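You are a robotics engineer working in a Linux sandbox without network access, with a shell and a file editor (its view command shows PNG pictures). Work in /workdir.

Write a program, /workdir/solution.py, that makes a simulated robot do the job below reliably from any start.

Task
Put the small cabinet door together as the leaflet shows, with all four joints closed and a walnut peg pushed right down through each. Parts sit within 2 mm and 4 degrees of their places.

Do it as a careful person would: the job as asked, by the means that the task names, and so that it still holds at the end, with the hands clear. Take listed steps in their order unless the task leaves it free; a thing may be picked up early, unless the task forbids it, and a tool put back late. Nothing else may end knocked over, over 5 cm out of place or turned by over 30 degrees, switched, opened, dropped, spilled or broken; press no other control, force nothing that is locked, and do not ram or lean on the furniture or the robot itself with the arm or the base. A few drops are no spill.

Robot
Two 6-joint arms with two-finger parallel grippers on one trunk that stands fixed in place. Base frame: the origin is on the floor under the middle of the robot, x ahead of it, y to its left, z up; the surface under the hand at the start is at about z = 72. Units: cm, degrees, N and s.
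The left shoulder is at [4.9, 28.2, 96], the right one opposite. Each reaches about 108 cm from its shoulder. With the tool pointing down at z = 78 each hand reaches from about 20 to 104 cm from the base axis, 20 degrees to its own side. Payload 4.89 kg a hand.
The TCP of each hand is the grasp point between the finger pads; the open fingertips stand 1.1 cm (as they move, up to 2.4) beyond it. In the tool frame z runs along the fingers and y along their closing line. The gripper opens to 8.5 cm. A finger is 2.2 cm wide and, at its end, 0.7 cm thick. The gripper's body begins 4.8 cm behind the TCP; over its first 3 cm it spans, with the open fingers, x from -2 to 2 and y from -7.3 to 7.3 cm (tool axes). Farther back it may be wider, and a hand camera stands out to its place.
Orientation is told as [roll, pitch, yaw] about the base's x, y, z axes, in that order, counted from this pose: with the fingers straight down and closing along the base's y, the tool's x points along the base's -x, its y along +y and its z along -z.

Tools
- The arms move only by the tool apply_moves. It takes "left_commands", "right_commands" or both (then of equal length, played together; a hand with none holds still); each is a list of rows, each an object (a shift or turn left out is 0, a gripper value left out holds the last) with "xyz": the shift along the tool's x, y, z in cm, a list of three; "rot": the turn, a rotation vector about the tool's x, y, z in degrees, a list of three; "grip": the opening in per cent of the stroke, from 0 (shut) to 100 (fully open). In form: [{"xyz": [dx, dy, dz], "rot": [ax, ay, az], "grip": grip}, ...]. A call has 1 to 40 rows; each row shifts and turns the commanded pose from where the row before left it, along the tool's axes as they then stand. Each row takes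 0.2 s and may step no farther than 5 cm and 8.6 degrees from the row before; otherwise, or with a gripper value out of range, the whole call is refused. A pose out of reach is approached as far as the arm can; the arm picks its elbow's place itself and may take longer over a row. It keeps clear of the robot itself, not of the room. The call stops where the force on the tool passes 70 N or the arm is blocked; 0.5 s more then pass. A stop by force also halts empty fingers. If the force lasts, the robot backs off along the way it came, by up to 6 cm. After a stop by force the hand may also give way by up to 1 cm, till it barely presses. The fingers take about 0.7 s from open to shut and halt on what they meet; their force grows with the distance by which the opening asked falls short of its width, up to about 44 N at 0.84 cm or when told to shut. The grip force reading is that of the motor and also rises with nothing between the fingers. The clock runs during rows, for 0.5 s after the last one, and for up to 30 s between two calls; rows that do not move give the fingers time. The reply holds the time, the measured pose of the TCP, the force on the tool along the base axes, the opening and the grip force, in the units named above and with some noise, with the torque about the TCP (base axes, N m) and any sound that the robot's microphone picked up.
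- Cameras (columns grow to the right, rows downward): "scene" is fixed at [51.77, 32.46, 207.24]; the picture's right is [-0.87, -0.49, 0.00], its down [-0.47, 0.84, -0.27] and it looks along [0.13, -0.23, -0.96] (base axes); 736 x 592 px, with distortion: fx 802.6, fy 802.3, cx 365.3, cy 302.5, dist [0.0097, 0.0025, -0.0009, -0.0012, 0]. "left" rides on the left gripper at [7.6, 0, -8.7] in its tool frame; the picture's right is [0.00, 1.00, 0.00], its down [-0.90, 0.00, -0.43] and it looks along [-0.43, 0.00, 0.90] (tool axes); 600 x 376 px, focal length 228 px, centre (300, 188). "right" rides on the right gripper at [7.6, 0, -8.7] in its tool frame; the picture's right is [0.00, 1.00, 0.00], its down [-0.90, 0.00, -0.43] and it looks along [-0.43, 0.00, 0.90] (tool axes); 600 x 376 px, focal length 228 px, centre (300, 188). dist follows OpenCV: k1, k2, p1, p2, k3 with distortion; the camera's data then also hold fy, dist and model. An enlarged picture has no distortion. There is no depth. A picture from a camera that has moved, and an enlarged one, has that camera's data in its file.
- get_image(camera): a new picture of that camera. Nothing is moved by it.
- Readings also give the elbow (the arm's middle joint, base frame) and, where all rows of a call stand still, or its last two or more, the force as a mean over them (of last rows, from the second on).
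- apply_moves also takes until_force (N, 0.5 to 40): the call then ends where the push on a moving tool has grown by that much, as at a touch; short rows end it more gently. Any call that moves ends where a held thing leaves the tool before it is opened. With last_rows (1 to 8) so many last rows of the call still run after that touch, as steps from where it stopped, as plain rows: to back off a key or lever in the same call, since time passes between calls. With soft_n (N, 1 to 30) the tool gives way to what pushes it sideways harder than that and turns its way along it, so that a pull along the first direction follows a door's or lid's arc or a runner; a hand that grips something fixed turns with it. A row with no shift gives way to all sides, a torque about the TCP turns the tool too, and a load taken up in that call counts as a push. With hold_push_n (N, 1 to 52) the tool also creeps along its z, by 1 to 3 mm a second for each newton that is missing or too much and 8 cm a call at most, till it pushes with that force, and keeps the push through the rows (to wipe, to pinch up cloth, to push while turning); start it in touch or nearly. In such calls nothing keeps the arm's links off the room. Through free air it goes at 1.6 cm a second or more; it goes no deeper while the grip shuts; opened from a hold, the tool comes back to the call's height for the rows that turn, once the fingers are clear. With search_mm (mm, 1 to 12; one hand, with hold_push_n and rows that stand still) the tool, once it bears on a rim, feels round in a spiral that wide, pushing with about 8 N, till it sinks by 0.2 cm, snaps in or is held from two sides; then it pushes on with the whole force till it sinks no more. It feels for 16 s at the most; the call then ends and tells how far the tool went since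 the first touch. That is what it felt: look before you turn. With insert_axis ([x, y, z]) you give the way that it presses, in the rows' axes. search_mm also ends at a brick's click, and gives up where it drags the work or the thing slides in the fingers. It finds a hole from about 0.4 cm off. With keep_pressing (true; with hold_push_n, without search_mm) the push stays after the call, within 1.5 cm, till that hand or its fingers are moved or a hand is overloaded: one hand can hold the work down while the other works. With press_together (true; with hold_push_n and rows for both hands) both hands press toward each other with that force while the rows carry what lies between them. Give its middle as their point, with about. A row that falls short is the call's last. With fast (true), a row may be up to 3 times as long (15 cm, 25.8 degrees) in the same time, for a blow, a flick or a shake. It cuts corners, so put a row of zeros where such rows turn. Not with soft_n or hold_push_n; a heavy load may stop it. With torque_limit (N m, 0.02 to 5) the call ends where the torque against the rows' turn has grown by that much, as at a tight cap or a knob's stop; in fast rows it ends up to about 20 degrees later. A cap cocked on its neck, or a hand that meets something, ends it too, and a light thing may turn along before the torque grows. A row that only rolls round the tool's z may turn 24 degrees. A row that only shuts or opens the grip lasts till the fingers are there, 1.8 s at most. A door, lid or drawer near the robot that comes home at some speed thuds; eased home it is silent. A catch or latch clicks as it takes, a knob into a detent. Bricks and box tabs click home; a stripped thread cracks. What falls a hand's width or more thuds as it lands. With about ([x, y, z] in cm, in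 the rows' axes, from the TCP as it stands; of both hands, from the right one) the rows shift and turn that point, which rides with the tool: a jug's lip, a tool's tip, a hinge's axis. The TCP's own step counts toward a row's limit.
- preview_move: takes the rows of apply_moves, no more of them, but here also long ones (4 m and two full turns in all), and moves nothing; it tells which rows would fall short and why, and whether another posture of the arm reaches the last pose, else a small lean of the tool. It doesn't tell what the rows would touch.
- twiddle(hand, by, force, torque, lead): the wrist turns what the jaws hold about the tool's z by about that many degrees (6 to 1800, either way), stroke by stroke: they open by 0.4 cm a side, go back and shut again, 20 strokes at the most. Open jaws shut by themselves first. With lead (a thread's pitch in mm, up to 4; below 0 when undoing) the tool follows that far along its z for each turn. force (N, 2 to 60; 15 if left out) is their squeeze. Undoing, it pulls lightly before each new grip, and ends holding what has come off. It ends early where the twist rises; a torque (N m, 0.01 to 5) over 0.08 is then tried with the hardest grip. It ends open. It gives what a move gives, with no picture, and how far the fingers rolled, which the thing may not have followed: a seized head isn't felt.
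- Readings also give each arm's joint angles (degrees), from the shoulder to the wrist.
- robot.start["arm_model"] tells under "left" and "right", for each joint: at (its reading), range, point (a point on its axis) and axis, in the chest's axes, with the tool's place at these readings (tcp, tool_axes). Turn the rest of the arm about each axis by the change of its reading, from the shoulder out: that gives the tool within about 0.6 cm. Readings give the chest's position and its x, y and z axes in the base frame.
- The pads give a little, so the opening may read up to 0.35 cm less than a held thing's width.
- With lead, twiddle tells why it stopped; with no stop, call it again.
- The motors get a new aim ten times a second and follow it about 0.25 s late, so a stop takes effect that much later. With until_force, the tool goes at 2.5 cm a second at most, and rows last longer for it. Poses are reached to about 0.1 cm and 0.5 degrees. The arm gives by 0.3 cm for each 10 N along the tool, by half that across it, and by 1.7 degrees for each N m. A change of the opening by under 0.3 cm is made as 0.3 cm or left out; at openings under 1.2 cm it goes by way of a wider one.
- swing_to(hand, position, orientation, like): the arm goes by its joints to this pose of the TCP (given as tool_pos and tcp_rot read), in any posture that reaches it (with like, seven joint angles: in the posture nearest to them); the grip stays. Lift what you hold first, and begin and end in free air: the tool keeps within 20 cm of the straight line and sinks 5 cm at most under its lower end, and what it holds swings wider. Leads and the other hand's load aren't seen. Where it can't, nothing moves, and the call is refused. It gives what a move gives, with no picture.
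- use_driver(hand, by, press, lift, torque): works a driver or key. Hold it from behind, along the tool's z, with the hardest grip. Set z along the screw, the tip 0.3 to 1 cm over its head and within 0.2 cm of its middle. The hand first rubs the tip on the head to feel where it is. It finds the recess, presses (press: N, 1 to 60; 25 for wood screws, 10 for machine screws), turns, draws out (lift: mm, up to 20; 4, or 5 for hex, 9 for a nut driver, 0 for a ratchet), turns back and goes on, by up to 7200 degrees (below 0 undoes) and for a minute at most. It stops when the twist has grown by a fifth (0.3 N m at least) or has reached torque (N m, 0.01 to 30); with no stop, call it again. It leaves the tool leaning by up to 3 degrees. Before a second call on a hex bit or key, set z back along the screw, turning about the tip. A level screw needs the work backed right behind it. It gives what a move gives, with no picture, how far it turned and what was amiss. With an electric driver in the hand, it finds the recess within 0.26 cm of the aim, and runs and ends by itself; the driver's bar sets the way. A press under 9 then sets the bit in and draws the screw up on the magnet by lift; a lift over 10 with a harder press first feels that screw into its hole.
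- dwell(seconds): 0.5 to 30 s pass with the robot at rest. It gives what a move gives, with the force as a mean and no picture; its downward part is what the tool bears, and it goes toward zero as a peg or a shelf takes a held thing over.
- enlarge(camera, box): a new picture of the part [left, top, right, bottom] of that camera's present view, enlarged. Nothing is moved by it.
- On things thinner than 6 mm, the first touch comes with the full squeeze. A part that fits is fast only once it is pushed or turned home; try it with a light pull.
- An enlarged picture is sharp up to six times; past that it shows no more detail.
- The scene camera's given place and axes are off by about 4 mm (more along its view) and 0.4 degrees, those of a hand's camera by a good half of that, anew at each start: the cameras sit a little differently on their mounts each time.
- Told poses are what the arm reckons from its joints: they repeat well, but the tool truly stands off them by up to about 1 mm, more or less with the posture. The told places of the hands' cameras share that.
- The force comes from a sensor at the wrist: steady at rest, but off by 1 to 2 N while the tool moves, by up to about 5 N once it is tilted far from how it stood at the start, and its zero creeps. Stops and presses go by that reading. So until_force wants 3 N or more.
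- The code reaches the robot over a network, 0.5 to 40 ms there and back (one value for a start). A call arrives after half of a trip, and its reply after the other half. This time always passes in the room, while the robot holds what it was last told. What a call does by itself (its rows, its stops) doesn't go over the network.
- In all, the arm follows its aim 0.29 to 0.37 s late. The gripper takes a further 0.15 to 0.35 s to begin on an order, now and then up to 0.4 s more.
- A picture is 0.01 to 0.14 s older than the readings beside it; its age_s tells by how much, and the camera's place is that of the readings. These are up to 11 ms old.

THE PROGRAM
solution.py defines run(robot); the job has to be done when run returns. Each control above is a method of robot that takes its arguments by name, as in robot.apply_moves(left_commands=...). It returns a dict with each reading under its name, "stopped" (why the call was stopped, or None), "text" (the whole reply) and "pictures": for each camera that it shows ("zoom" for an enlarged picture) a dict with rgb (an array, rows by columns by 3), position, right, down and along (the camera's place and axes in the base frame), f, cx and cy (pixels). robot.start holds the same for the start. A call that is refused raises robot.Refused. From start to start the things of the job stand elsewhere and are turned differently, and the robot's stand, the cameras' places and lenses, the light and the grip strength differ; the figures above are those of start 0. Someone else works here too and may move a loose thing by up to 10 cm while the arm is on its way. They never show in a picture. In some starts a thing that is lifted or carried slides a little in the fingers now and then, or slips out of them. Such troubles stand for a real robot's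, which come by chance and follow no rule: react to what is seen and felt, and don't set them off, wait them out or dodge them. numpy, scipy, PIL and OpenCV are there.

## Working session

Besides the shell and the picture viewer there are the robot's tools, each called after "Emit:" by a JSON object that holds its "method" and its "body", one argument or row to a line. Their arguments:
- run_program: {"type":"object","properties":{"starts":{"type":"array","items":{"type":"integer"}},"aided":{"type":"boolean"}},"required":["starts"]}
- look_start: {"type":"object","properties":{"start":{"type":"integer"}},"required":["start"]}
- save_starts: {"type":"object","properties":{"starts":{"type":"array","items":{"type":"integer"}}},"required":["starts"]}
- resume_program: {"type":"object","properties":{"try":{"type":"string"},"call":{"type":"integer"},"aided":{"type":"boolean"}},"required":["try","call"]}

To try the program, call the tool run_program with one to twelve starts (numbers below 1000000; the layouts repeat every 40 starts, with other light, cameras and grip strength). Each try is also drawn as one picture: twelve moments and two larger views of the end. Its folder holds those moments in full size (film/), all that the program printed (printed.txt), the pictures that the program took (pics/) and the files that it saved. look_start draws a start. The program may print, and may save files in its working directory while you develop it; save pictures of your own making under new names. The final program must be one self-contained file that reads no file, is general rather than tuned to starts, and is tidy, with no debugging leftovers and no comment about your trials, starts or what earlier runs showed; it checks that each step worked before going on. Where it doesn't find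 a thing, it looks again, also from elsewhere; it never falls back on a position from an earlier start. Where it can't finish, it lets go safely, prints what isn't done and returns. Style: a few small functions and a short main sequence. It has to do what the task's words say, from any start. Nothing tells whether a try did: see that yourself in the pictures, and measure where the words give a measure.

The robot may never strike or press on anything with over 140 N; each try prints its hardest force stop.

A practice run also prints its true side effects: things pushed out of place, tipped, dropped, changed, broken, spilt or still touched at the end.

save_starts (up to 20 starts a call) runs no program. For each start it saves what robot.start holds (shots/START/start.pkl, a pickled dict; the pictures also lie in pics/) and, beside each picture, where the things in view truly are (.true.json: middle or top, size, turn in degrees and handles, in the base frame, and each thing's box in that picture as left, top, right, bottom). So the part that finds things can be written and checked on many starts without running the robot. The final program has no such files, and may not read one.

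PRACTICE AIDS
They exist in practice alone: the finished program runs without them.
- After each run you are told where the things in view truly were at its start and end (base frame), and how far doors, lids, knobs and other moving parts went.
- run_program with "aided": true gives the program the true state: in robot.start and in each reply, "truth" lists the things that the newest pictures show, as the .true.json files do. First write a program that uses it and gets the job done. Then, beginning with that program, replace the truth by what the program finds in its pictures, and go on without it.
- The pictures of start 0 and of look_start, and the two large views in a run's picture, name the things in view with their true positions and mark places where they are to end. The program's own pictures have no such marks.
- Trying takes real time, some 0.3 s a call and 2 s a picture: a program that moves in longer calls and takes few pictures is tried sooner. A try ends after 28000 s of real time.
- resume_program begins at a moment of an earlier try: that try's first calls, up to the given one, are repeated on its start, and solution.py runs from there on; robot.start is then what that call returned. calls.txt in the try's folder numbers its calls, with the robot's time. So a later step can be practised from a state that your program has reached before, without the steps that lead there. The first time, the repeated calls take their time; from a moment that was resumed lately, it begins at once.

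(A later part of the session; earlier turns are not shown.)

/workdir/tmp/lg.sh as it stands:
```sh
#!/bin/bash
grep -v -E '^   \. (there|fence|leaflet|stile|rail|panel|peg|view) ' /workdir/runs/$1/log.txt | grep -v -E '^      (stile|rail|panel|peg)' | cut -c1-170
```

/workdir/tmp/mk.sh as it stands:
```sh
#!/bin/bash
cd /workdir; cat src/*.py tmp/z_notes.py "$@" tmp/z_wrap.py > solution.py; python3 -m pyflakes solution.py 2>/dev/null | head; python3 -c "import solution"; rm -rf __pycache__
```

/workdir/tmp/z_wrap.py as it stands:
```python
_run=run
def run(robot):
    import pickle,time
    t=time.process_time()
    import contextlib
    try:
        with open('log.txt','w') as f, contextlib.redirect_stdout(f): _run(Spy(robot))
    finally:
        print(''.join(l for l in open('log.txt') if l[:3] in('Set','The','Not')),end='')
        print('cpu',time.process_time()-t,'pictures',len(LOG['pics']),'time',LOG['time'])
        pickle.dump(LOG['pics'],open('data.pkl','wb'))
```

```bash
cd /workdir; grep -h -E 'mount|^left|^right' runs/013_start13/log.txt; echo; grep -h -E 'mount|^left|^right' runs/013_start4/log.txt
```

```text
left there is no part to check the camera on
   . mount panel [ 0.15  0.04  0.1  -0.16 -0.17 -0.21 -0.23  0.13 -0.23] 0.52
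   . mount stile [ 0.16  0.05  0.19 -0.18 -0.09 -0.21  0.15 -0.11  0.01] 0.34
left there is no part to check the camera on
   . mount stile [-0.06  0.02 -0.05  0.01  0.11 -0.19 -0.04  0.16 -0.12] 0.33
right there is no part to check the camera on
   . mount stile [-0.07 -0.04 -0.06 -0.01  0.09 -0.07  0.3  -0.12 -0.1 ] 0.31
   . mount peg block [-0.07  0.04 -0.02 -0.13  0.07 -0.19 -0.13  0.16 -0.47] 0.5

left there is no part to check the camera on
   . mount panel [-0.16  0.03  0.05 -0.16 -0.11  0.01 -0.05 -0.   -0.19] 0.5
   . mount stile [-0.13  0.09  0.11 -0.41 -0.03 -0.07 -0.11  0.07  0.18] 0.23
left there is no part to check the camera on
   . mount stile [-0.03 -0.04  0.27 -0.23  0.16  0.04  0.19 -0.19 -0.38] 0.31
right there is no part to check the camera on
   . mount stile [-0.03 -0.    0.28 -0.17  0.18 -0.05 -0.13  0.23  0.27] 0.23
   . mount peg block [-0.01  0.01  0.33 -0.19  0.21 -0.07 -0.11  0.13 -0.03] 0.36
```

```bash
cd /workdir; tmp/mk.sh
```

```text
(no output)
```

Emit:
{"method": "run_program", "body": {
  "starts": [13,5,1],
  "aided": true
}}

```text
start 13: the program ran to its end; ended at 756 s after 353 calls; force stops 0; side effects: none; picture: runs/014_start13/film.png
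truly, at the start (base frame, cm): door stile middle [78.1, 2.3, 72.9], turned -90.0 degrees; door rail middle [69.0, 6.9, 72.9], turned -27.0 degrees; door rail middle [64.0, 35.2, 72.9], turned -23.0 degrees; raised panel middle [80.2, 21.1, 72.9], turned 170.0 degrees; door stile middle [65.1, -24.1, 72.9], turned 108.0 degrees; walnut peg middle [87.8, -15.1, 73.6], turned -94.0 degrees; walnut peg middle [88.8, -24.0, 73.6], turned -10.0 degrees; walnut peg middle [81.3, -35.3, 73.6], turned 179.0 degrees; walnut peg middle [70.1, -40.3, 73.6], turned 111.0 degrees; peg block middle [76.0, -28.0, 72.9], turned -90.0 degrees
truly, at the end (base frame, cm): door stile middle [78.6, -0.2, 72.9], turned -90.0 degrees; door rail middle [74.6, 9.4, 72.9], turned -90.0 degrees; door rail middle [74.6, -9.8, 72.9], turned 90.0 degrees; raised panel middle [74.7, -0.2, 72.9], turned 90.0 degrees; door stile middle [70.6, -0.2, 72.9], turned 90.0 degrees; walnut peg middle [78.2, 9.4, 73.9], turned -64.0 degrees; walnut peg middle [78.2, -9.7, 73.9], turned -11.0 degrees; walnut peg middle [71.0, -9.8, 73.9], turned -151.0 degrees; walnut peg middle [71.0, 9.4, 73.9], turned 140.0 degrees; peg block middle [76.0, -28.0, 72.9], turned -90.0 degrees
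Setback: a peg is not right down
The door is together and pegged.
cpu 35.610326688 pictures 66 time 755.7

start 5: the program ran to its end; ended at 774 s after 345 calls; force stops 0; side effects: none; picture: runs/014_start5/film.png
truly, at the start (base frame, cm): door stile middle [88.7, -17.8, 72.9], turned -101.0 degrees; door rail middle [69.5, -4.2, 72.9], turned -128.0 degrees; door rail middle [62.9, 11.4, 72.9], turned -71.0 degrees; raised panel middle [67.9, 20.6, 72.9], turned 176.0 degrees; door stile middle [64.5, -23.7, 72.9], turned 102.0 degrees; walnut peg middle [77.3, -15.3, 73.6], turned 58.0 degrees; walnut peg middle [74.2, -25.9, 74.4], turned -98.0 degrees; walnut peg middle [80.3, -33.7, 73.6], turned -20.0 degrees; walnut peg middle [73.7, -40.4, 73.6], turned 152.0 degrees; peg block middle [73.9, -27.9, 72.9], turned -98.0 degrees
truly, at the end (base frame, cm): door stile middle [78.6, 0.1, 72.9], turned -90.0 degrees; door rail middle [74.6, -9.5, 72.9], turned 90.0 degrees; door rail middle [74.6, 9.7, 72.9], turned -90.0 degrees; raised panel middle [74.7, 0.1, 72.9], turned 90.0 degrees; door stile middle [70.6, 0.1, 72.9], turned 90.0 degrees; walnut peg middle [78.2, 9.7, 73.9], turned 88.0 degrees; walnut peg middle [78.2, -9.5, 73.9], turned -99.0 degrees; walnut peg middle [71.0, -9.6, 73.9], turned 10.0 degrees; walnut peg middle [71.0, 9.7, 73.9], turned -178.0 degrees; peg block middle [73.9, -27.9, 72.9], turned -98.0 degrees
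The door is together and pegged.
cpu 28.53822358 pictures 58 time 773.8

start 1: the program ran to its end; ended at 937 s after 416 calls; force stops 0; side effects: none; picture: runs/014_start1/film.png
truly, at the start (base frame, cm): door stile middle [77.8, 25.8, 72.9], turned 96.0 degrees; door rail middle [64.4, -1.4, 72.9], turned 160.0 degrees; door rail middle [87.1, 31.6, 72.9], turned 0.0 degrees; raised panel middle [64.1, 12.5, 72.9], turned -23.0 degrees; door stile middle [64.5, -17.5, 72.9], turned -147.0 degrees; walnut peg middle [82.6, -3.5, 73.6], turned 148.0 degrees; walnut peg middle [91.4, -21.4, 73.6], turned -113.0 degrees; walnut peg middle [86.1, -22.7, 73.6], turned -108.0 degrees; walnut peg middle [87.5, -31.2, 73.6], turned -48.0 degrees; peg block middle [81.0, -23.0, 72.9], turned -90.0 degrees
truly, at the end (base frame, cm): door stile middle [83.6, 5.1, 72.9], turned -90.0 degrees; door rail middle [79.6, 14.7, 72.9], turned -90.0 degrees; door rail middle [79.6, -4.5, 72.9], turned 90.0 degrees; raised panel middle [79.6, 5.1, 72.9], turned -90.0 degrees; door stile middle [75.6, 5.1, 72.9], turned 90.0 degrees; walnut peg middle [83.2, 14.7, 73.9], turned 144.0 degrees; walnut peg middle [76.0, -4.5, 73.9], turned -83.0 degrees; walnut peg middle [83.2, -4.5, 73.9], turned -77.0 degrees; walnut peg middle [76.0, 14.7, 73.9], turned -18.0 degrees
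Setback: the fingers met something on the way to the stile
Setback: no way is found to bring the peg to its place
The door is together and pegged.
cpu 48.330683897 pictures 81 time 937.4
```

```bash
cd /workdir; tmp/lg.sh 014_start13 | sed -n '/SLOT panel/,$p' | grep -v track
```

```text
   . SLOT panel 378.2
   . CARRY panel left cost 0.0 [80.29 21.18] -> [65.6  -0.24]
   . settled [ 0.02 -0.03  0.03] 0.01
   . took panel 5.8
   DOOR [ 0.18 -0.06  0.05] [-0.05 -0.   -0.22] [0.01 0.01 0.03] [ 0.03  9.   -0.04]
   . settled [-0.   -0.01  0.  ] -0.06
   . took panel 5.8
   . settled [-0.02 -0.   -0.01] -0.09
   . slid panel right 0.0 [ 0.03 -0.06 -0.01] [-1.3  0.2  1.5]
   . pushed panel right 0 [ 0.1  -0.01 -0.19] [-0.7  0.3  0.4]
   DOOR [ 0.18 -0.04  0.  ] [-0.04  0.   -0.2 ] [-0.01 -0.    0.15] [ 0.01 -0.08 -0.16]
   . SLOT second stile 460.9
   . CARRY stile right cost 0.0 [ 60.72 -24.06] -> [66.7  -0.23]
   . settled [ 0.03 -0.01  0.03] 0.11
   . took stile 3.4
   DOOR [ 0.17 -0.06  0.03] [-0.04  0.   -0.24] [-0.01 -0.02  0.16] [ 0.01 -0.14  0.16] [ 0.01  3.81 -0.24]
   . settled [-0.06 -0.   -0.01] -0.13
   . took stile 3.4
   . settled [ 0.07 -0.05  0.  ] -0.07
   . slid second stile right 2.0 [-0.02  0.08  0.03] [-1.8  0.8  4. ]
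      STOP right stopped in row 28 (right hand): the force on the tool changed by as mu [67.81 -0.19 73.71] [-1.8  0.4  0.4]
   . pushed second stile right 0 [-0.63  0.07 -0.07] [-1.8  0.4  0.4]
   DOOR [ 0.18 -0.04  0.02] [-0.01  0.03 -0.12] [ 0.   -0.03 -0.26] [ 0.01 -0.1   0.3 ] [ 0.03 -0.04 -0.21]
   . PEG 0 529.4
   . settled [-0.01 -0.01  0.01] 0.0
   . took peg 0.95
   . held 0.55 [0.01 0.05 0.  ]
   . hole 0.95 [-0.05 -0.01 -0.02]
   . settled [-0.01  0.02  0.05] -0.0
   . sunk [0.02 0.03 0.29] [-1.6 -0.1  5.9]
      STOP right stopped in row 27 (right hand): the force on the tool changed by as mu [78.29  9.36 77.9 ] [-0.6  0.7  2.6]
   . pressed 0.31 [-0.6  0.7  2.6]
Setback: a peg is not right down
SURVEY fence [81.89 -0.05] -90.0 leaflet [15.22 14.31  6.63]
   . PEG 1 611.4
   . settled [0.   0.01 0.01] 0.2
   . took peg 0.92
   . held 0.67 [0.01 0.01 0.  ]
   . hole 1.0 [ 0.   -0.01  0.01]
   . settled [-0.04  0.01 -0.01] 0.0
      STOP right stopped in row 23 (right hand): the force on the tool changed by as mu [78.16 -9.77 76.73] [0.  0.6 0.8]
   . sunk [-0.01  0.02  0.3 ] [0.  0.6 0.8]
   . sunk harder [0.   0.03 0.3 ] [-1.2  0.   7.1]
      STOP right stopped in row 28 (right hand): the force on the tool changed by as mu [78.29 -9.79 77.87] [-0.3  0.3  1.9]
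   . pressed 0.28 [-0.3  0.3  1.9]
   . PEG 2 658.4
   . settled [-0.04 -0.04 -0.06] -0.0
   . took peg 0.95
   . held 0.61 [-0.03  0.01  0.  ]
   . hole 0.93 [ 0.    0.06 -0.01]
   . settled [ 0.03 -0.07  0.04] 0.0
      STOP right stopped in row 24 (right hand): the force on the tool changed by as mu [71.   -9.87 76.67] [-0.1  0.4  0.5]
   . sunk [ 0.04 -0.01  0.31] [-0.1  0.4  0.5]
   . sunk harder [0.05 0.02 0.3 ] [-1.6  0.2  6.8]
      STOP right stopped in row 26 (right hand): the force on the tool changed by as mu [71.01 -9.84 77.87] [0.  0.6 2. ]
   . pressed 0.28 [0.  0.6 2. ]
   . PEG 3 701.0
   . settled [-0.07 -0.01  0.08] 0.2
   . took peg 0.92
   . held 0.7 [-0.03  0.02  0.  ]
   . hole 0.98 [-0.01  0.06 -0.01]
   . settled [0.01 0.02 0.  ] 0.0
      STOP right stopped in row 24 (right hand): the force on the tool changed by as mu [70.97  9.39 76.79] [-0.1  0.3  1.5]
   . sunk [-0.02  0.05  0.3 ] [-0.1  0.3  1.5]
   . sunk harder [-0.02  0.06  0.3 ] [-1.5 -0.3  7.1]
      STOP right stopped in row 27 (right hand): the force on the tool changed by as mu [71.12  9.34 77.88] [-0.5  0.6  2.1]
   . pressed 0.29 [-0.5  0.6  2.1]
   DOOR [ 0.18 -0.1   0.  ] [ 0.02  0.04 -0.21] [ 0.02 -0.03 -0.27] [ 0.02 -0.14  0.09] [ 0.03 -0.05 -0.07]
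The door is together and pegged.
```

```bash
cd /workdir; ls; ls src tmp; wc -l src/*.py; cat src/a_geom.py src/b_shapes.py src/c_vision.py
```

```text
pics
runs
shots
solution.py
src
start0
tmp
src:
a_geom.py
b_shapes.py
c_vision.py
d_find.py
e_hand.py
f_bench.py
g_handle.py
h_door.py
i_pegs.py
j_main.py

tmp:
a.png
base.py
base2.py
collect.py
data.py
e.py
lay.py
lg.sh
lib.py
list.py
m0.png
m1.png
m2.png
m3.png
m4.png
meas.py
mk.sh
mont.py
mos.py
stats.py
sub.py
t1.py
t2.py
t3.py
t4.py
t5.py
t6.py
x_cal.py
z_notes.py
z_wrap.py
   94 src/a_geom.py
   81 src/b_shapes.py
  136 src/c_vision.py
  121 src/d_find.py
  117 src/e_hand.py
  190 src/f_bench.py
  151 src/g_handle.py
  183 src/h_door.py
   75 src/i_pegs.py
   41 src/j_main.py
 1189 total
"""Dry-fit the key cabinet door against the bench fence: stile, rails, panel, stile, pegs.

Poses are 4 x 4 matrices in cm. A hand's frame has x away from its camera, y along the
closing line and z up the fingers. The door's frame is that of its first stile: x along
the stile and y toward the fence, so the groove faces -y. A rail's groove faces its +x.
A solid is a box, given as (pose, half sizes).
"""
import collections
import functools
import itertools

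import cv2
import numpy as np
from scipy.ndimage import gaussian_filter1d
from scipy.optimize import least_squares
from scipy.spatial.transform import Rotation

BENCH = 72.0
MIDDLE = BENCH + 0.9
CORNERS = np.array(list(itertools.product((-1, 1), repeat=3)))


class Setback(Exception):
    """A step did not work out; the hands are freed and the bench is looked over anew."""


# ---------------------------------------------------------------- geometry

def frame(x=0.0, y=0.0, z=0.0, yaw=0.0, pitch=0.0, roll=0.0):
    pose = np.eye(4)
    pose[:3, :3] = Rotation.from_euler("xyz", [roll, pitch, yaw], degrees=True).as_matrix()
    pose[:3, 3] = x, y, z
    return pose


def inverse(pose):
    return np.linalg.inv(pose)


def apply(pose, points):
    return np.asarray(points, float) @ pose[:3, :3].T + pose[:3, 3]


def unit(vectors):
    return vectors / (np.linalg.norm(vectors, axis=-1, keepdims=True) + 1e-12)


def wrap(angle, period=360):
    return (angle + period / 2) % period - period / 2


def yaw_of(pose):
    return np.degrees(np.arctan2(pose[1, 0], pose[0, 0]))


def apart(a, b):
    return np.hypot(*(a[:2, 3] - b[:2, 3]))


def offset(pose, origin):
    """x, y and yaw of the pose as seen from the origin."""
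    local = inverse(origin) @ pose
    return np.array([local[0, 3], local[1, 3], yaw_of(local)])


def placed(pose, solids):
    return [(pose @ local, half) for local, half in solids]


def clearance(first, second):
    """The least gap between two sets of solids, measured along their faces' normals."""
    if not first or not second:
        return np.inf
    (a, half_a), (b, half_b) = (map(np.array, zip(*solids)) for solids in (first, second))
    turn = a[:, None, :3, :3].swapaxes(2, 3) @ b[None, :, :3, :3]
    shift = np.einsum("aji,abj->abi", a[:, :3, :3], b[None, :, :3, 3] - a[:, None, :3, 3])
    gap_a = abs(shift) - half_a[:, None] - np.einsum("abik,bk->abi", abs(turn), half_b)
    gap_b = abs(np.einsum("abik,abi->abk", turn, shift)) - half_b - np.einsum("abik,ai->abk", abs(turn), half_a)
    return np.maximum(gap_a, gap_b).max(2).min()


def hidden(points, eye, solids):
    """Which of the points have one of the solids between themselves and the eye."""
    out = np.zeros(len(points), bool)
    for pose, half in solids:
        to_box = inverse(pose)
        start = apply(to_box, points)
        ray = apply(to_box, eye) - start + 1e-9
        near, far = (0.02 - half - start) / ray, (half - 0.02 - start) / ray
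        enter, leave = np.minimum(near, far).max(1), np.maximum(near, far).min(1)
        out |= (enter < leave) & (leave > 0) & (enter < 1)
    return out


# ---------------------------------------------------------------- shapes
# An edge sample is a row: point, tangent, the normals of its two faces, and a flag
# that is set where the edge shows only as an outline.

def line(a, b, first, second, spacing, outline=0):
    a, b = np.array(a, float), np.array(b, float)
    count = max(2, int(np.linalg.norm(b - a) / spacing))
    return [[*(a + (b - a) * (i + 0.5) / count), *unit(b - a), *first, *second, outline]
            for i in range(count)]


def box_edges(half, spacing, trim=0.0, top_only=False):
    rows, axes = [], np.eye(3)
    for along, u, v in ((0, 1, 2), (1, 0, 2), (2, 0, 1)):
        for su, sv in itertools.product((-1, 1), repeat=2):
            if (along == 2 and trim) or (top_only and sv < 0):
                continue
            middle = su * half[u] * axes[u] + sv * half[v] * axes[v]
            reach = (half[along] - trim) * axes[along]
            rows += line(middle - reach, middle + reach, su * axes[u], sv * axes[v], spacing)
    return rows


def circle(centre, radius, count, first=(0, 1), second=(0, 1), outline=0):
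    """The normals of the two faces are given as (outward, upward)."""
    rows = []
    for angle in np.arange(count) * 2 * np.pi / count:
        out, up = np.array([np.cos(angle), np.sin(angle), 0]), np.array([0, 0, 1.0])
        rows.append([*(centre + radius * out), *np.cross(up, out),
                     *(first[0] * out + first[1] * up), *(second[0] * out + second[1] * up), outline])
    return rows


def peg_edges():
    rows = []
    for end in (-1, 1):
        bevel = (0.84, 0.54 * end)
        rows += circle((0, 0, 1.6 * end), 0.315, 24, (0, end), bevel)
        rows += circle((0, 0, 1.35 * end), 0.475, 36, (1, 0), bevel, 1)
    for angle in np.arange(36) * 10.0:
        out, first, second = (frame(yaw=angle + d)[:3, 0] for d in (0, -5, 5))
        rows += line(0.475 * out - (0, 0, 1.3), 0.475 * out + (0, 0, 1.3), first, second, 0.13, 1)
    return rows


class Shape:
    def __init__(self, name, material, halves, edges, centre=np.eye(4)):
        self.name, self.material, self.edges = name, material, np.array(edges, float)
        self.solids = [(centre, np.array(half, float)) for half in halves]
        self.half = np.max(halves, 0)


STILE_HOLES = np.array([(-9.6, -0.4, 0.9), (9.6, -0.4, 0.9)])
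BLOCK_HOLES = np.array([(x, 0, 0.9) for x in (-6, -2, 2, 6)])
STILE = Shape("stile", "cherry", [(11.5, 1.7, 0.9)], box_edges((11.5, 1.7, 0.9), 0.35)
              + [row for hole in STILE_HOLES for row in circle(hole, 0.5, 40)])
RAIL = Shape("rail", "cherry", [(1.9, 2.3, 0.9), (1.2, 4.8, 0.3)],
             box_edges((1.9, 2.3, 0.9), 0.2) + box_edges((1.2, 4.8, 0.3), 0.2, 0.25)
             + circle((0, 3.6, 0.3), 0.5, 24) + circle((0, -3.6, 0.3), 0.5, 24))
PANEL = Shape("panel", "pine", [(8.25, 2.9, 0.19), (6.85, 1.5, 0.9)],
              box_edges((8.25, 2.9, 0.19), 0.25, 0.4) + box_edges((6.85, 1.5, 0.9), 0.6, 0.1, True))
PEG = Shape("peg", "walnut", [(0.45, 0.45, 1.6)], peg_edges())
BLOCK = Shape("peg block", "pine", [(8.25, 2.25, 0.9)], box_edges((8.25, 2.25, 0.9), 0.35)
              + [row for hole in BLOCK_HOLES for row in circle(hole, 0.55, 24)])
FENCE = Shape("fence", "pine", [(13.5, 1.5, 0.6)], box_edges((13.5, 1.5, 0.6), 0.35)
              + [row for x in (-11, 0, 11) for row in circle((x, 0, 0.6), 0.36, 16)])
UP = (0, 0, 1)
LEAFLET = Shape("leaflet", "paper", [(21, 16.4, 8)], line((-21, 0, 0), (21, 0, 0), UP, UP, 0.5)
                + [row for x in (-21, 21) for row in line((x, 0, 0), (x, 19.3, 26.5), UP, UP, 0.5)],
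                frame(roll=54) @ frame(0, 16.4, -8))


class Thing:
    def __init__(self, shape, pose):
        self.shape, self.pose = shape, pose


def solids_of(things, *leave_out):
    return [solid for thing in things if thing not in leave_out for solid in placed(thing.pose, thing.shape.solids)]


# ---------------------------------------------------------------- pictures and edge fitting

def ramp(value, low, high):
    return np.clip((value - low) / (high - low), 0, 1)


class Picture:
    """A hand camera's picture as log brightness, redness and yellowness against the grey bench."""

    def __init__(self, data, correction, fingers):
        self.eye = apply(correction, data["position"])
        self.axes = np.array([data["right"], data["down"], data["along"]]) @ correction[:3, :3].T
        self.f, self.centre = data["f"], np.array([data["cx"], data["cy"]]) - 0.5
        self.fingers = fingers
        log = np.log(cv2.GaussianBlur(np.asarray(data["rgb"], np.float32), (0, 0), 0.8) + 8)
        colour = np.dstack([log.mean(2), log[..., 0] - log[..., 1], log[..., 1] - log[..., 2]])
        light, red, yellow = np.moveaxis(colour, 2, 0)
        grey = (abs(red) < 0.13) & (abs(yellow - 0.05) < 0.16) & (light > np.log(50))
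        self.colour = colour - (np.median(colour[grey], 0) if grey.any() else np.float32([4.6, 0, 0.05]))
        self.size = np.array(light.shape[::-1])

    def project(self, points):
        local = (points - self.eye) @ self.axes.T
        return self.f * local[..., :2] / np.maximum(local[..., 2:], 0.1) + self.centre

    def shows(self, points, solids=()):
        pixels = self.project(points)
        inside = ((pixels > 3) & (pixels < self.size - 4)).all(-1)
        inside[inside] = ~hidden(points[inside], self.eye, [*self.fingers, *solids])
        return inside

    def uncovered(self, solids):
        """A mask of the pixels that neither the fingers nor the solids cover."""
        mask = np.ones(self.size[::-1], np.float32)
        for pose, half in [*self.fingers, *solids]:
            corners = apply(pose, CORNERS * (half + 0.2))
            if ((corners - self.eye) @ self.axes[2]).min() > 1:
                cv2.fillConvexPoly(mask, cv2.convexHull(np.int32(np.rint(self.project(corners)))), 0)
        return mask

    def at(self, points):
        return sample(self.colour, self.project(np.asarray(points)[None]))[0]


def sample(image, pixels, border=cv2.BORDER_REPLICATE):
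    pixels = np.float32(pixels)
    return cv2.remap(image, pixels[..., 0], pixels[..., 1], cv2.INTER_LINEAR, borderMode=border)


def likeness(colour, material):
    """From 0 to 1, how well the colour suits the material."""
    light, red, yellow = np.moveaxis(colour, -1, 0)
    if material == "cherry":
        return ramp(red, 0.15, 0.27)
    if material == "pine":
        return ramp(yellow + red, 0.10, 0.22) * ramp(-red, -0.28, -0.20) * ramp(light, -0.6, -0.25)
    if material == "walnut":
        return ramp(red, 0.08, 0.2) * ramp(red - 0.7 * yellow, -0.02, 0.06) * ramp(-light, -0.15, 0.15)
    return ramp(light * ramp(-abs(red) - abs(yellow), -0.25, -0.15), -0.3, 0.7)


REACH_PX = 40
FLAT = np.array([1, 1, 0, 0, 0, 5.0])


def visible_edges(shape, pose, picture, solids):
    """The edge samples that the picture shows, and the direction across each in the picture."""
    point, tangent, first, second = (shape.edges[:, i:i + 3] for i in (0, 3, 6, 9))
    view = apply(inverse(pose), picture.eye) - point
    first, second = (view * first).sum(1) > 0, (view * second).sum(1) > 0
    keep = np.where(shape.edges[:, 12] > 0, first ^ second, first | second)
    itself = placed(pose, shape.solids) if len(shape.solids) > 1 else []
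    keep[keep] = picture.shows(apply(pose, point[keep]), [*solids, *itself])
    along = unit(picture.project(apply(pose, point + 1e-3 * tangent)) - picture.project(apply(pose, point)))
    return point[keep], along[keep, ::-1] * (1, -1)


def edge_profiles(shape, pose, picture, solids):
    """For each visible edge sample: its pixel shift per pose change, and the contrast across it."""
    point, across = visible_edges(shape, pose, picture, solids)
    if not len(point):
        return np.zeros((0, 6)), np.zeros((0, 2 * REACH_PX + 1))
    pixel = picture.project(apply(pose, point))
    moves = [*np.eye(3), *(np.cross(axis, point) * np.pi / 180 for axis in np.eye(3))]
    slopes = [((picture.project(apply(pose, point + 1e-3 * move)) - pixel) * across).sum(1) * 1e3 for move in moves]
    path = pixel[:, None] + across[:, None] * np.arange(-REACH_PX, REACH_PX + 1)[:, None]
    colour = sum(sample(picture.colour, path + across[:, None, ::-1] * (step, -step)) for step in (-1.5, 0, 1.5)) / 3
    return np.stack(slopes, 1), np.linalg.norm(np.gradient(colour, axis=1) * (1, 2, 1.2), axis=2)


def best_shift(slopes, contrast, spread):
    """The pose change within the spread that lays most samples on edges, by shrinking random search."""
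    random, rows = np.random.default_rng(0), np.arange(len(slopes))
    strength, best = contrast / (contrast + 0.05), np.zeros(6)
    typical = np.sqrt(np.mean((slopes * spread) ** 2) * 6)
    for scale in (1, 0.45, 0.2, 0.08):
        blurred = gaussian_filter1d(strength, max(0.5, typical * scale / 4), axis=1)
        tries = best + np.vstack([np.zeros(6), random.normal(size=(600, 6)) * spread * scale])
        index = np.clip(np.rint(tries @ slopes.T).astype(int) + REACH_PX, 0, 2 * REACH_PX)
        score = blurred[rows, index].mean(1) - 0.001 * ((tries / (spread + 1e-9)) ** 2).sum(1)
        best = tries[score.argmax()]
    return best


def nearest_edges(contrast):
    """Subpixel offset and strength of the edge that lies at each sample."""
    rows, near = np.arange(len(contrast)), np.arange(-3, 4)
    peak = (contrast[:, REACH_PX + near] * np.exp(-near ** 2 / 12)).argmax(1) - 3
    left, top, right = (contrast[rows, REACH_PX + peak + i] for i in (-1, 0, 1))
    shift = peak + np.clip((right - left) / np.maximum(2 * (2 * top - left - right), 1e-6), -1, 1)
    return shift, ramp(top, 0.01, 0.04) * (top >= 0.9 * np.maximum(left, right))


def fit(shape, pose, pictures, spread, solids=()):
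    """Lay the shape's edges on the pictures' edges; spread is the doubt in x, y, z and the turns about them.

    Returns the pose and the share of visible samples that have found an edge.
    """
    spread, total = np.array(spread, float), np.zeros(6)
    for stage in range(7):
        slopes, contrast = map(np.concatenate, zip(*(edge_profiles(shape, pose, p, solids) for p in pictures)))
        if len(slopes) < 20:
            return pose, 0.0
        if stage < 2:
            change = best_shift(slopes, contrast, spread * (1, 0.3)[stage])
        else:
            shift, strength = nearest_edges(contrast)
            weight = strength / (1 + (shift / (1.5 if stage < 4 else 0.8)) ** 2) ** 2 / 4
            scaled = slopes * spread
            change = spread * np.linalg.solve(scaled.T @ (scaled * weight[:, None]) + np.eye(6),
                                              scaled.T @ (weight * shift) - total / (spread + 1e-9))
        total += change
        pose = pose @ frame(*change[:3], *change[:2:-1])
    return pose, float(np.mean(strength * (abs(shift) < 1.3)))
```

```bash
cd /workdir; cat src/d_find.py src/e_hand.py
```

```text
# ---------------------------------------------------------------- finding things

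CELL = 0.25
GRID = np.stack(np.meshgrid(np.arange(30, 125, CELL), np.arange(-65, 72, CELL), indexing="ij"), -1)
BESIDE_HOLE = [(-1.3, 0, 0), (-1, 0, 0), (1, 0, 0), (1.3, 0, 0)]


def plan_view(pictures, material, height, solids):
    """The material's likeness over the bench at that height, as all pictures together show it."""
    points = np.float32(np.dstack([GRID, np.full(GRID.shape[:2], height)]))
    total, weights = 0, 1e-6
    for picture in pictures:
        pixels = picture.project(points)
        weight = sample(picture.uncovered(solids), pixels, cv2.BORDER_CONSTANT)
        weight = weight * picture.f ** 2 / ((points - picture.eye) ** 2).sum(2)
        total = total + weight * sample(likeness(picture.colour, material), pixels)
        weights = weights + weight
    return np.float32(total / weights)


def stencil(halves, yaw, front_only):
    """A kernel that gives the mean over an outline of rectangles less the mean over a rim around it."""
    reach = int(np.hypot(*np.max(halves, 0)[:2]) / CELL) + 6
    local = np.mgrid[-reach:reach + 1, -reach:reach + 1].transpose(1, 2, 0) * CELL @ frame(yaw=yaw)[:2, :2]
    beyond = np.min([(abs(local) - half[:2]).max(2) for half in halves], 0)
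    inside = ramp(-beyond, -CELL / 2, CELL / 2)
    rim = ramp(beyond, 0.2, 0.45) * (beyond < 1.1)
    if front_only:
        rim *= local[..., 1] < 0
    return np.float32(inside / inside.sum() - rim / rim.sum())


def best_match(view, halves, yaws, allowed, front_only=False):
    """Score, x, y and yaw of the allowed place where the outline suits the plan view best."""
    matches = []
    for yaw in yaws:
        score = cv2.filter2D(view, -1, stencil(halves, yaw, front_only), borderType=cv2.BORDER_CONSTANT) * allowed
        cell = np.unravel_index(score.argmax(), score.shape)
        matches.append((score[cell], *GRID[cell], yaw))
    return max(matches)


def region(origin, x_range, y_range):
    """The cells within a rectangle that is given in the origin's frame."""
    x, y = np.moveaxis((GRID - origin[:2, 3]) @ origin[:2, :2], 2, 0)
    return (x > x_range[0]) & (x < x_range[1]) & (y > y_range[0]) & (y < y_range[1])


def darkness(pose, spots, around, pictures, solids):
    """How much darker the spots look than the points around each of them; 0 where none is seen."""
    values = []
    for picture, spot in itertools.product(pictures, spots):
        points = apply(pose, np.vstack([spot, np.add(spot, around)]))
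        if picture.shows(points, solids).all():
            light = picture.at(points)[:, 0]
            values.append(np.median(light[1:]) - light[0])
    return np.mean(values) if values else 0.0


def find_fence(pictures):
    height = BENCH + FENCE.half[2]
    score, x, y, yaw = best_match(plan_view(pictures, "pine", height, []), [FENCE.half], range(-180, 0, 3),
                                  np.linalg.norm(GRID, axis=2) < 105)
    pose, support = fit(FENCE, frame(x, y, height, yaw), pictures, 0.4 * FLAT)
    note('fence', score, support)
    return Thing(FENCE, pose) if score > 0.5 else None


def find_leaflet(pictures, fence):
    """The leaflet, by the white margin at its foot."""
    yaws = yaw_of(fence.pose) + np.arange(-30, 31, 2)
    score, x, y, yaw = best_match(plan_view(pictures, "paper", BENCH, []), [(21, 0.6)], yaws,
                                  region(fence.pose, (-30, 30), (3, 25)), front_only=True)
    pose, support = fit(LEAFLET, frame(x, y, BENCH, yaw) @ frame(y=-0.6), pictures, (1, 0.4, 0, 0, 0, 1))
    note('leaflet', score, support)
    return Thing(LEAFLET, pose) if support > 0.25 else None


def find_part(shape, pictures, known, allowed):
    """The best-seen part of that shape apart from the known things; a panel's match may be the peg block."""
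    solids = solids_of(known)
    score, x, y, yaw = best_match(plan_view(pictures, shape.material, MIDDLE, solids),
                                  [half for _, half in shape.solids], range(0, 180, 3), allowed)
    pose, support = fit(shape, frame(x, y, MIDDLE, yaw), pictures, 0.4 * FLAT, solids)
    if shape is PANEL and darkness(frame(x, y, MIDDLE, yaw), BLOCK_HOLES, BESIDE_HOLE, pictures, solids) > 0.2:
        shape = BLOCK
    if shape is STILE:
        pose = max((pose, pose @ frame(yaw=180)),
                   key=lambda p: darkness(p, STILE_HOLES - (0, 0.15, 0), BESIDE_HOLE, pictures, solids))
    pose, support = fit(shape, pose, pictures, 0.3 * FLAT, solids)
    note(shape.name, score, support)
    return Thing(shape, pose) if score > 0.55 and support > 0.35 else None


def find_peg(pictures, known, allowed):
    """The best-seen peg apart from the known things: standing on the bench, lying, or in the block."""
    solids = solids_of(thing for thing in known if thing.shape.material != "pine")
    low, middle, high, top = (plan_view(pictures, "walnut", BENCH + h, solids) for h in (0.6, 1.6, 2.6, 3.4))
    holes = np.zeros_like(allowed)
    for thing in known:
        if thing.shape is BLOCK:
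            allowed = allowed & ~region(thing.pose, (-8.3, 8.3), (-2.3, 2.3))
            holes = np.any([region(thing.pose, (x - 0.4, x + 0.4), (-0.4, 0.4)) for x in BLOCK_HOLES[:, 0]], 0)
    matches = [(*best_match(np.min([low, middle, high], 0), [(0.3, 0.3)], [0], allowed), 1.6, 0),
               (*best_match(np.minimum(high, top), [(0.3, 0.3)], [0], holes), 2.4, 0),
               (*best_match(low * (1 - high), [(1.5, 0.35)], range(0, 180, 12), allowed), 0.475, -90)]
    score, x, y, yaw, height, pitch = max(matches)
    pose = frame(x, y, BENCH + height, yaw, pitch)
    pose, support = fit(PEG, pose, pictures, 0.15 * peg_freedom(pose), solids)
    note('peg', *(m[0] for m in matches), support)
    return Thing(PEG, pose) if score > 0.35 else None


def upright(pose):
    return pose[2, 2] > 0.7


def peg_freedom(pose):
    return np.array((1, 1, 0, 0, 0, 0) if upright(pose) else (0, 1, 1, 30, 0, 0))


# ---------------------------------------------------------------- the hands

WIDE = 8.5
TOOL_AXES = np.array([-1, 1, -1])
CAMERA = np.array([-7.6, 0, 8.7])
CAMERA_AXES = np.array([(0, 1, 0), (0.9026, 0, 0.4305), (0.4305, 0, -0.9026)])


def fingertip(opening):
    """How far the fingertips stand beyond the TCP."""
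    return 2.42 - 5.7 + np.sqrt(5.7 ** 2 - ((opening - 1.2) / 2) ** 2)


def spanned(*spans):
    low, high = np.array(spans, float).T
    pose = np.eye(4)
    pose[:3, 3] = (low + high) / 2
    return pose, abs(high - low) / 2


def finger_solids(opening):
    tip, inner = -fingertip(opening), opening / 2
    layers = ((1.1, 0.7, tip, tip + 0.6), (1.1, 1.4, tip + 0.6, tip + 3.7), (1.9, 3.0, tip + 3.7, 4.8))
    return [spanned((-width, width), (side * inner, side * (inner + thick)), (low, high))
            for side in (-1, 1) for width, thick, low, high in layers]


BODY = [spanned((-2, 2), (-7.3, 7.3), (4.8, 8.5)), spanned((-3.8, 5.5), (-3.8, 3.8), (8.5, 13)),
        spanned((-9.5, -3.8), (-1.6, 1.6), (8.6, 11.9)), spanned((-4.5, 4.5), (-4.5, 4.5), (13, 19))]


class Hand:
    def __init__(self, robot, side):
        self.robot, self.side, self.sign = robot, side, 1 if side == "left" else -1
        self.shoulder = np.array([6, 42 * self.sign, 96])
        self.rest = frame(42, 38 * self.sign, 100)
        self.mount = None           # the correction of the camera's told place, once it is known
        self.load = None            # what it holds, posed in the hand's frame
        self.read(robot.start)

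    def read(self, reply):
        self.pose = frame(*reply[self.side + "_tool_pos"], *reply[self.side + "_tcp_rot"][::-1])
        self.opening = min(reply[self.side + "_opening"], WIDE)
        self.force = np.array(reply[self.side + "_ft_force"])

    def arm(self, pose):
        """The arm's heading, the last joint's angle, and the places of the wrist's two ends."""
        hub = apply(pose, (0, 0, 24.2))
        x, y, _ = hub - self.shoulder
        heading = np.arctan2(y, x) + self.sign * np.arcsin(13.4 / max(np.hypot(x, y), 13.4))
        across = np.array([-np.sin(heading), np.cos(heading), 0])
        ahead = unit(np.cross(across, pose[:3, 2]))
        roll = np.arctan2(-ahead @ pose[:3, 1], ahead @ pose[:3, 0])
        return np.degrees(heading), np.degrees(roll), hub, hub - 10 * ahead + 13.4 * self.sign * across

    def reaches(self, pose, stretch=80.3, roll_limit=167):
        _, roll, hub, wrist = self.arm(pose)
        return (25 < np.linalg.norm(wrist - self.shoulder) < stretch and abs(roll) < roll_limit
                and self.sign * hub[1] > -28)

    def solids(self, pose, opening):
        wrist = [spanned(*zip(joint - 6.5, joint + 6.5)) for joint in self.arm(pose)[2:]]
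        return placed(pose, finger_solids(opening) + BODY) + wrist

    def between(self, start, end, step):
        """Poses along the straight way, turning the way round that the last joint allows."""
        ends = []
        for pose in (start, end):
            heading, roll = self.arm(pose)[:2]
            angles = Rotation.from_matrix(pose[:3, :3]).as_euler("xyz", degrees=True)[::-1]
            angles[0] = heading + roll + wrap(angles[0] - heading - roll)
            ends.append(np.r_[pose[:3, 3], angles])
        way = ends[1] - ends[0]
        count = int(max(np.linalg.norm(way[:3]) / step, np.linalg.norm(way[3:]) / 7)) + 1
        return [frame(*values) for values in np.linspace(*ends, count + 1)[1:]]

    def move(self, *waypoints, step=4.0, **options):
        """Go through the waypoints, halting at each. Returns whether something stopped the hand."""
        poses = [self.pose]
        for waypoint in waypoints:
            poses += self.between(poses[-1], waypoint, step) + [waypoint] * 2
        steps = [inverse(a) @ b for a, b in zip(poses, poses[1:])]
        rows = [{"xyz": (TOOL_AXES * s[:3, 3]).round(5).tolist(),
                 "rot": (TOOL_AXES * Rotation.from_matrix(s[:3, :3]).as_rotvec(degrees=True)).round(5).tolist()}
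                for s in steps]
        return any(self.send(rows[first:first + 40], **options) for first in range(0, len(rows), 40))

    def send(self, rows, **options):
        reply = self.robot.apply_moves(**{self.side + "_commands": rows}, **options)
        self.read(reply)
        note_reply(self, reply)
        return bool(reply["stopped"])

    def grip(self, opening):
        if abs(opening - self.opening) > 0.15:
            self.send([{"grip": 100 * min(opening / WIDE, 1)}])

    def pixels(self, pose, points):
        local = (apply(inverse(pose), points) - CAMERA) @ CAMERA_AXES.T
        return 228 * local[:, :2] / np.maximum(local[:, 2:], 1) + (300, 188)

    def picture(self, points=None):
        """An enlarged picture of the points, or of the whole field before the fingers."""
        box = np.array([90, 0, 510, 263])
        if points is not None:
            pixels = self.pixels(self.pose, points)
            low, high = pixels.min(0), pixels.max(0)
            size = np.array([600, 376]) * np.clip(((high - low) / (600, 376)).max(), 0.2, 1)
            corner = np.clip((low + high - size) / 2, 0, (600, 376) - size)
            box = np.r_[corner, corner + size]
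        data = self.robot.enlarge(camera=self.side, box=[int(v) for v in box])["pictures"]["zoom"]
        correction = np.eye(4) if self.mount is None else self.pose @ self.mount @ inverse(self.pose)
        picture = Picture(data, correction, placed(self.pose, finger_solids(self.opening)))
        note_picture(self, data, picture)
        return picture
```

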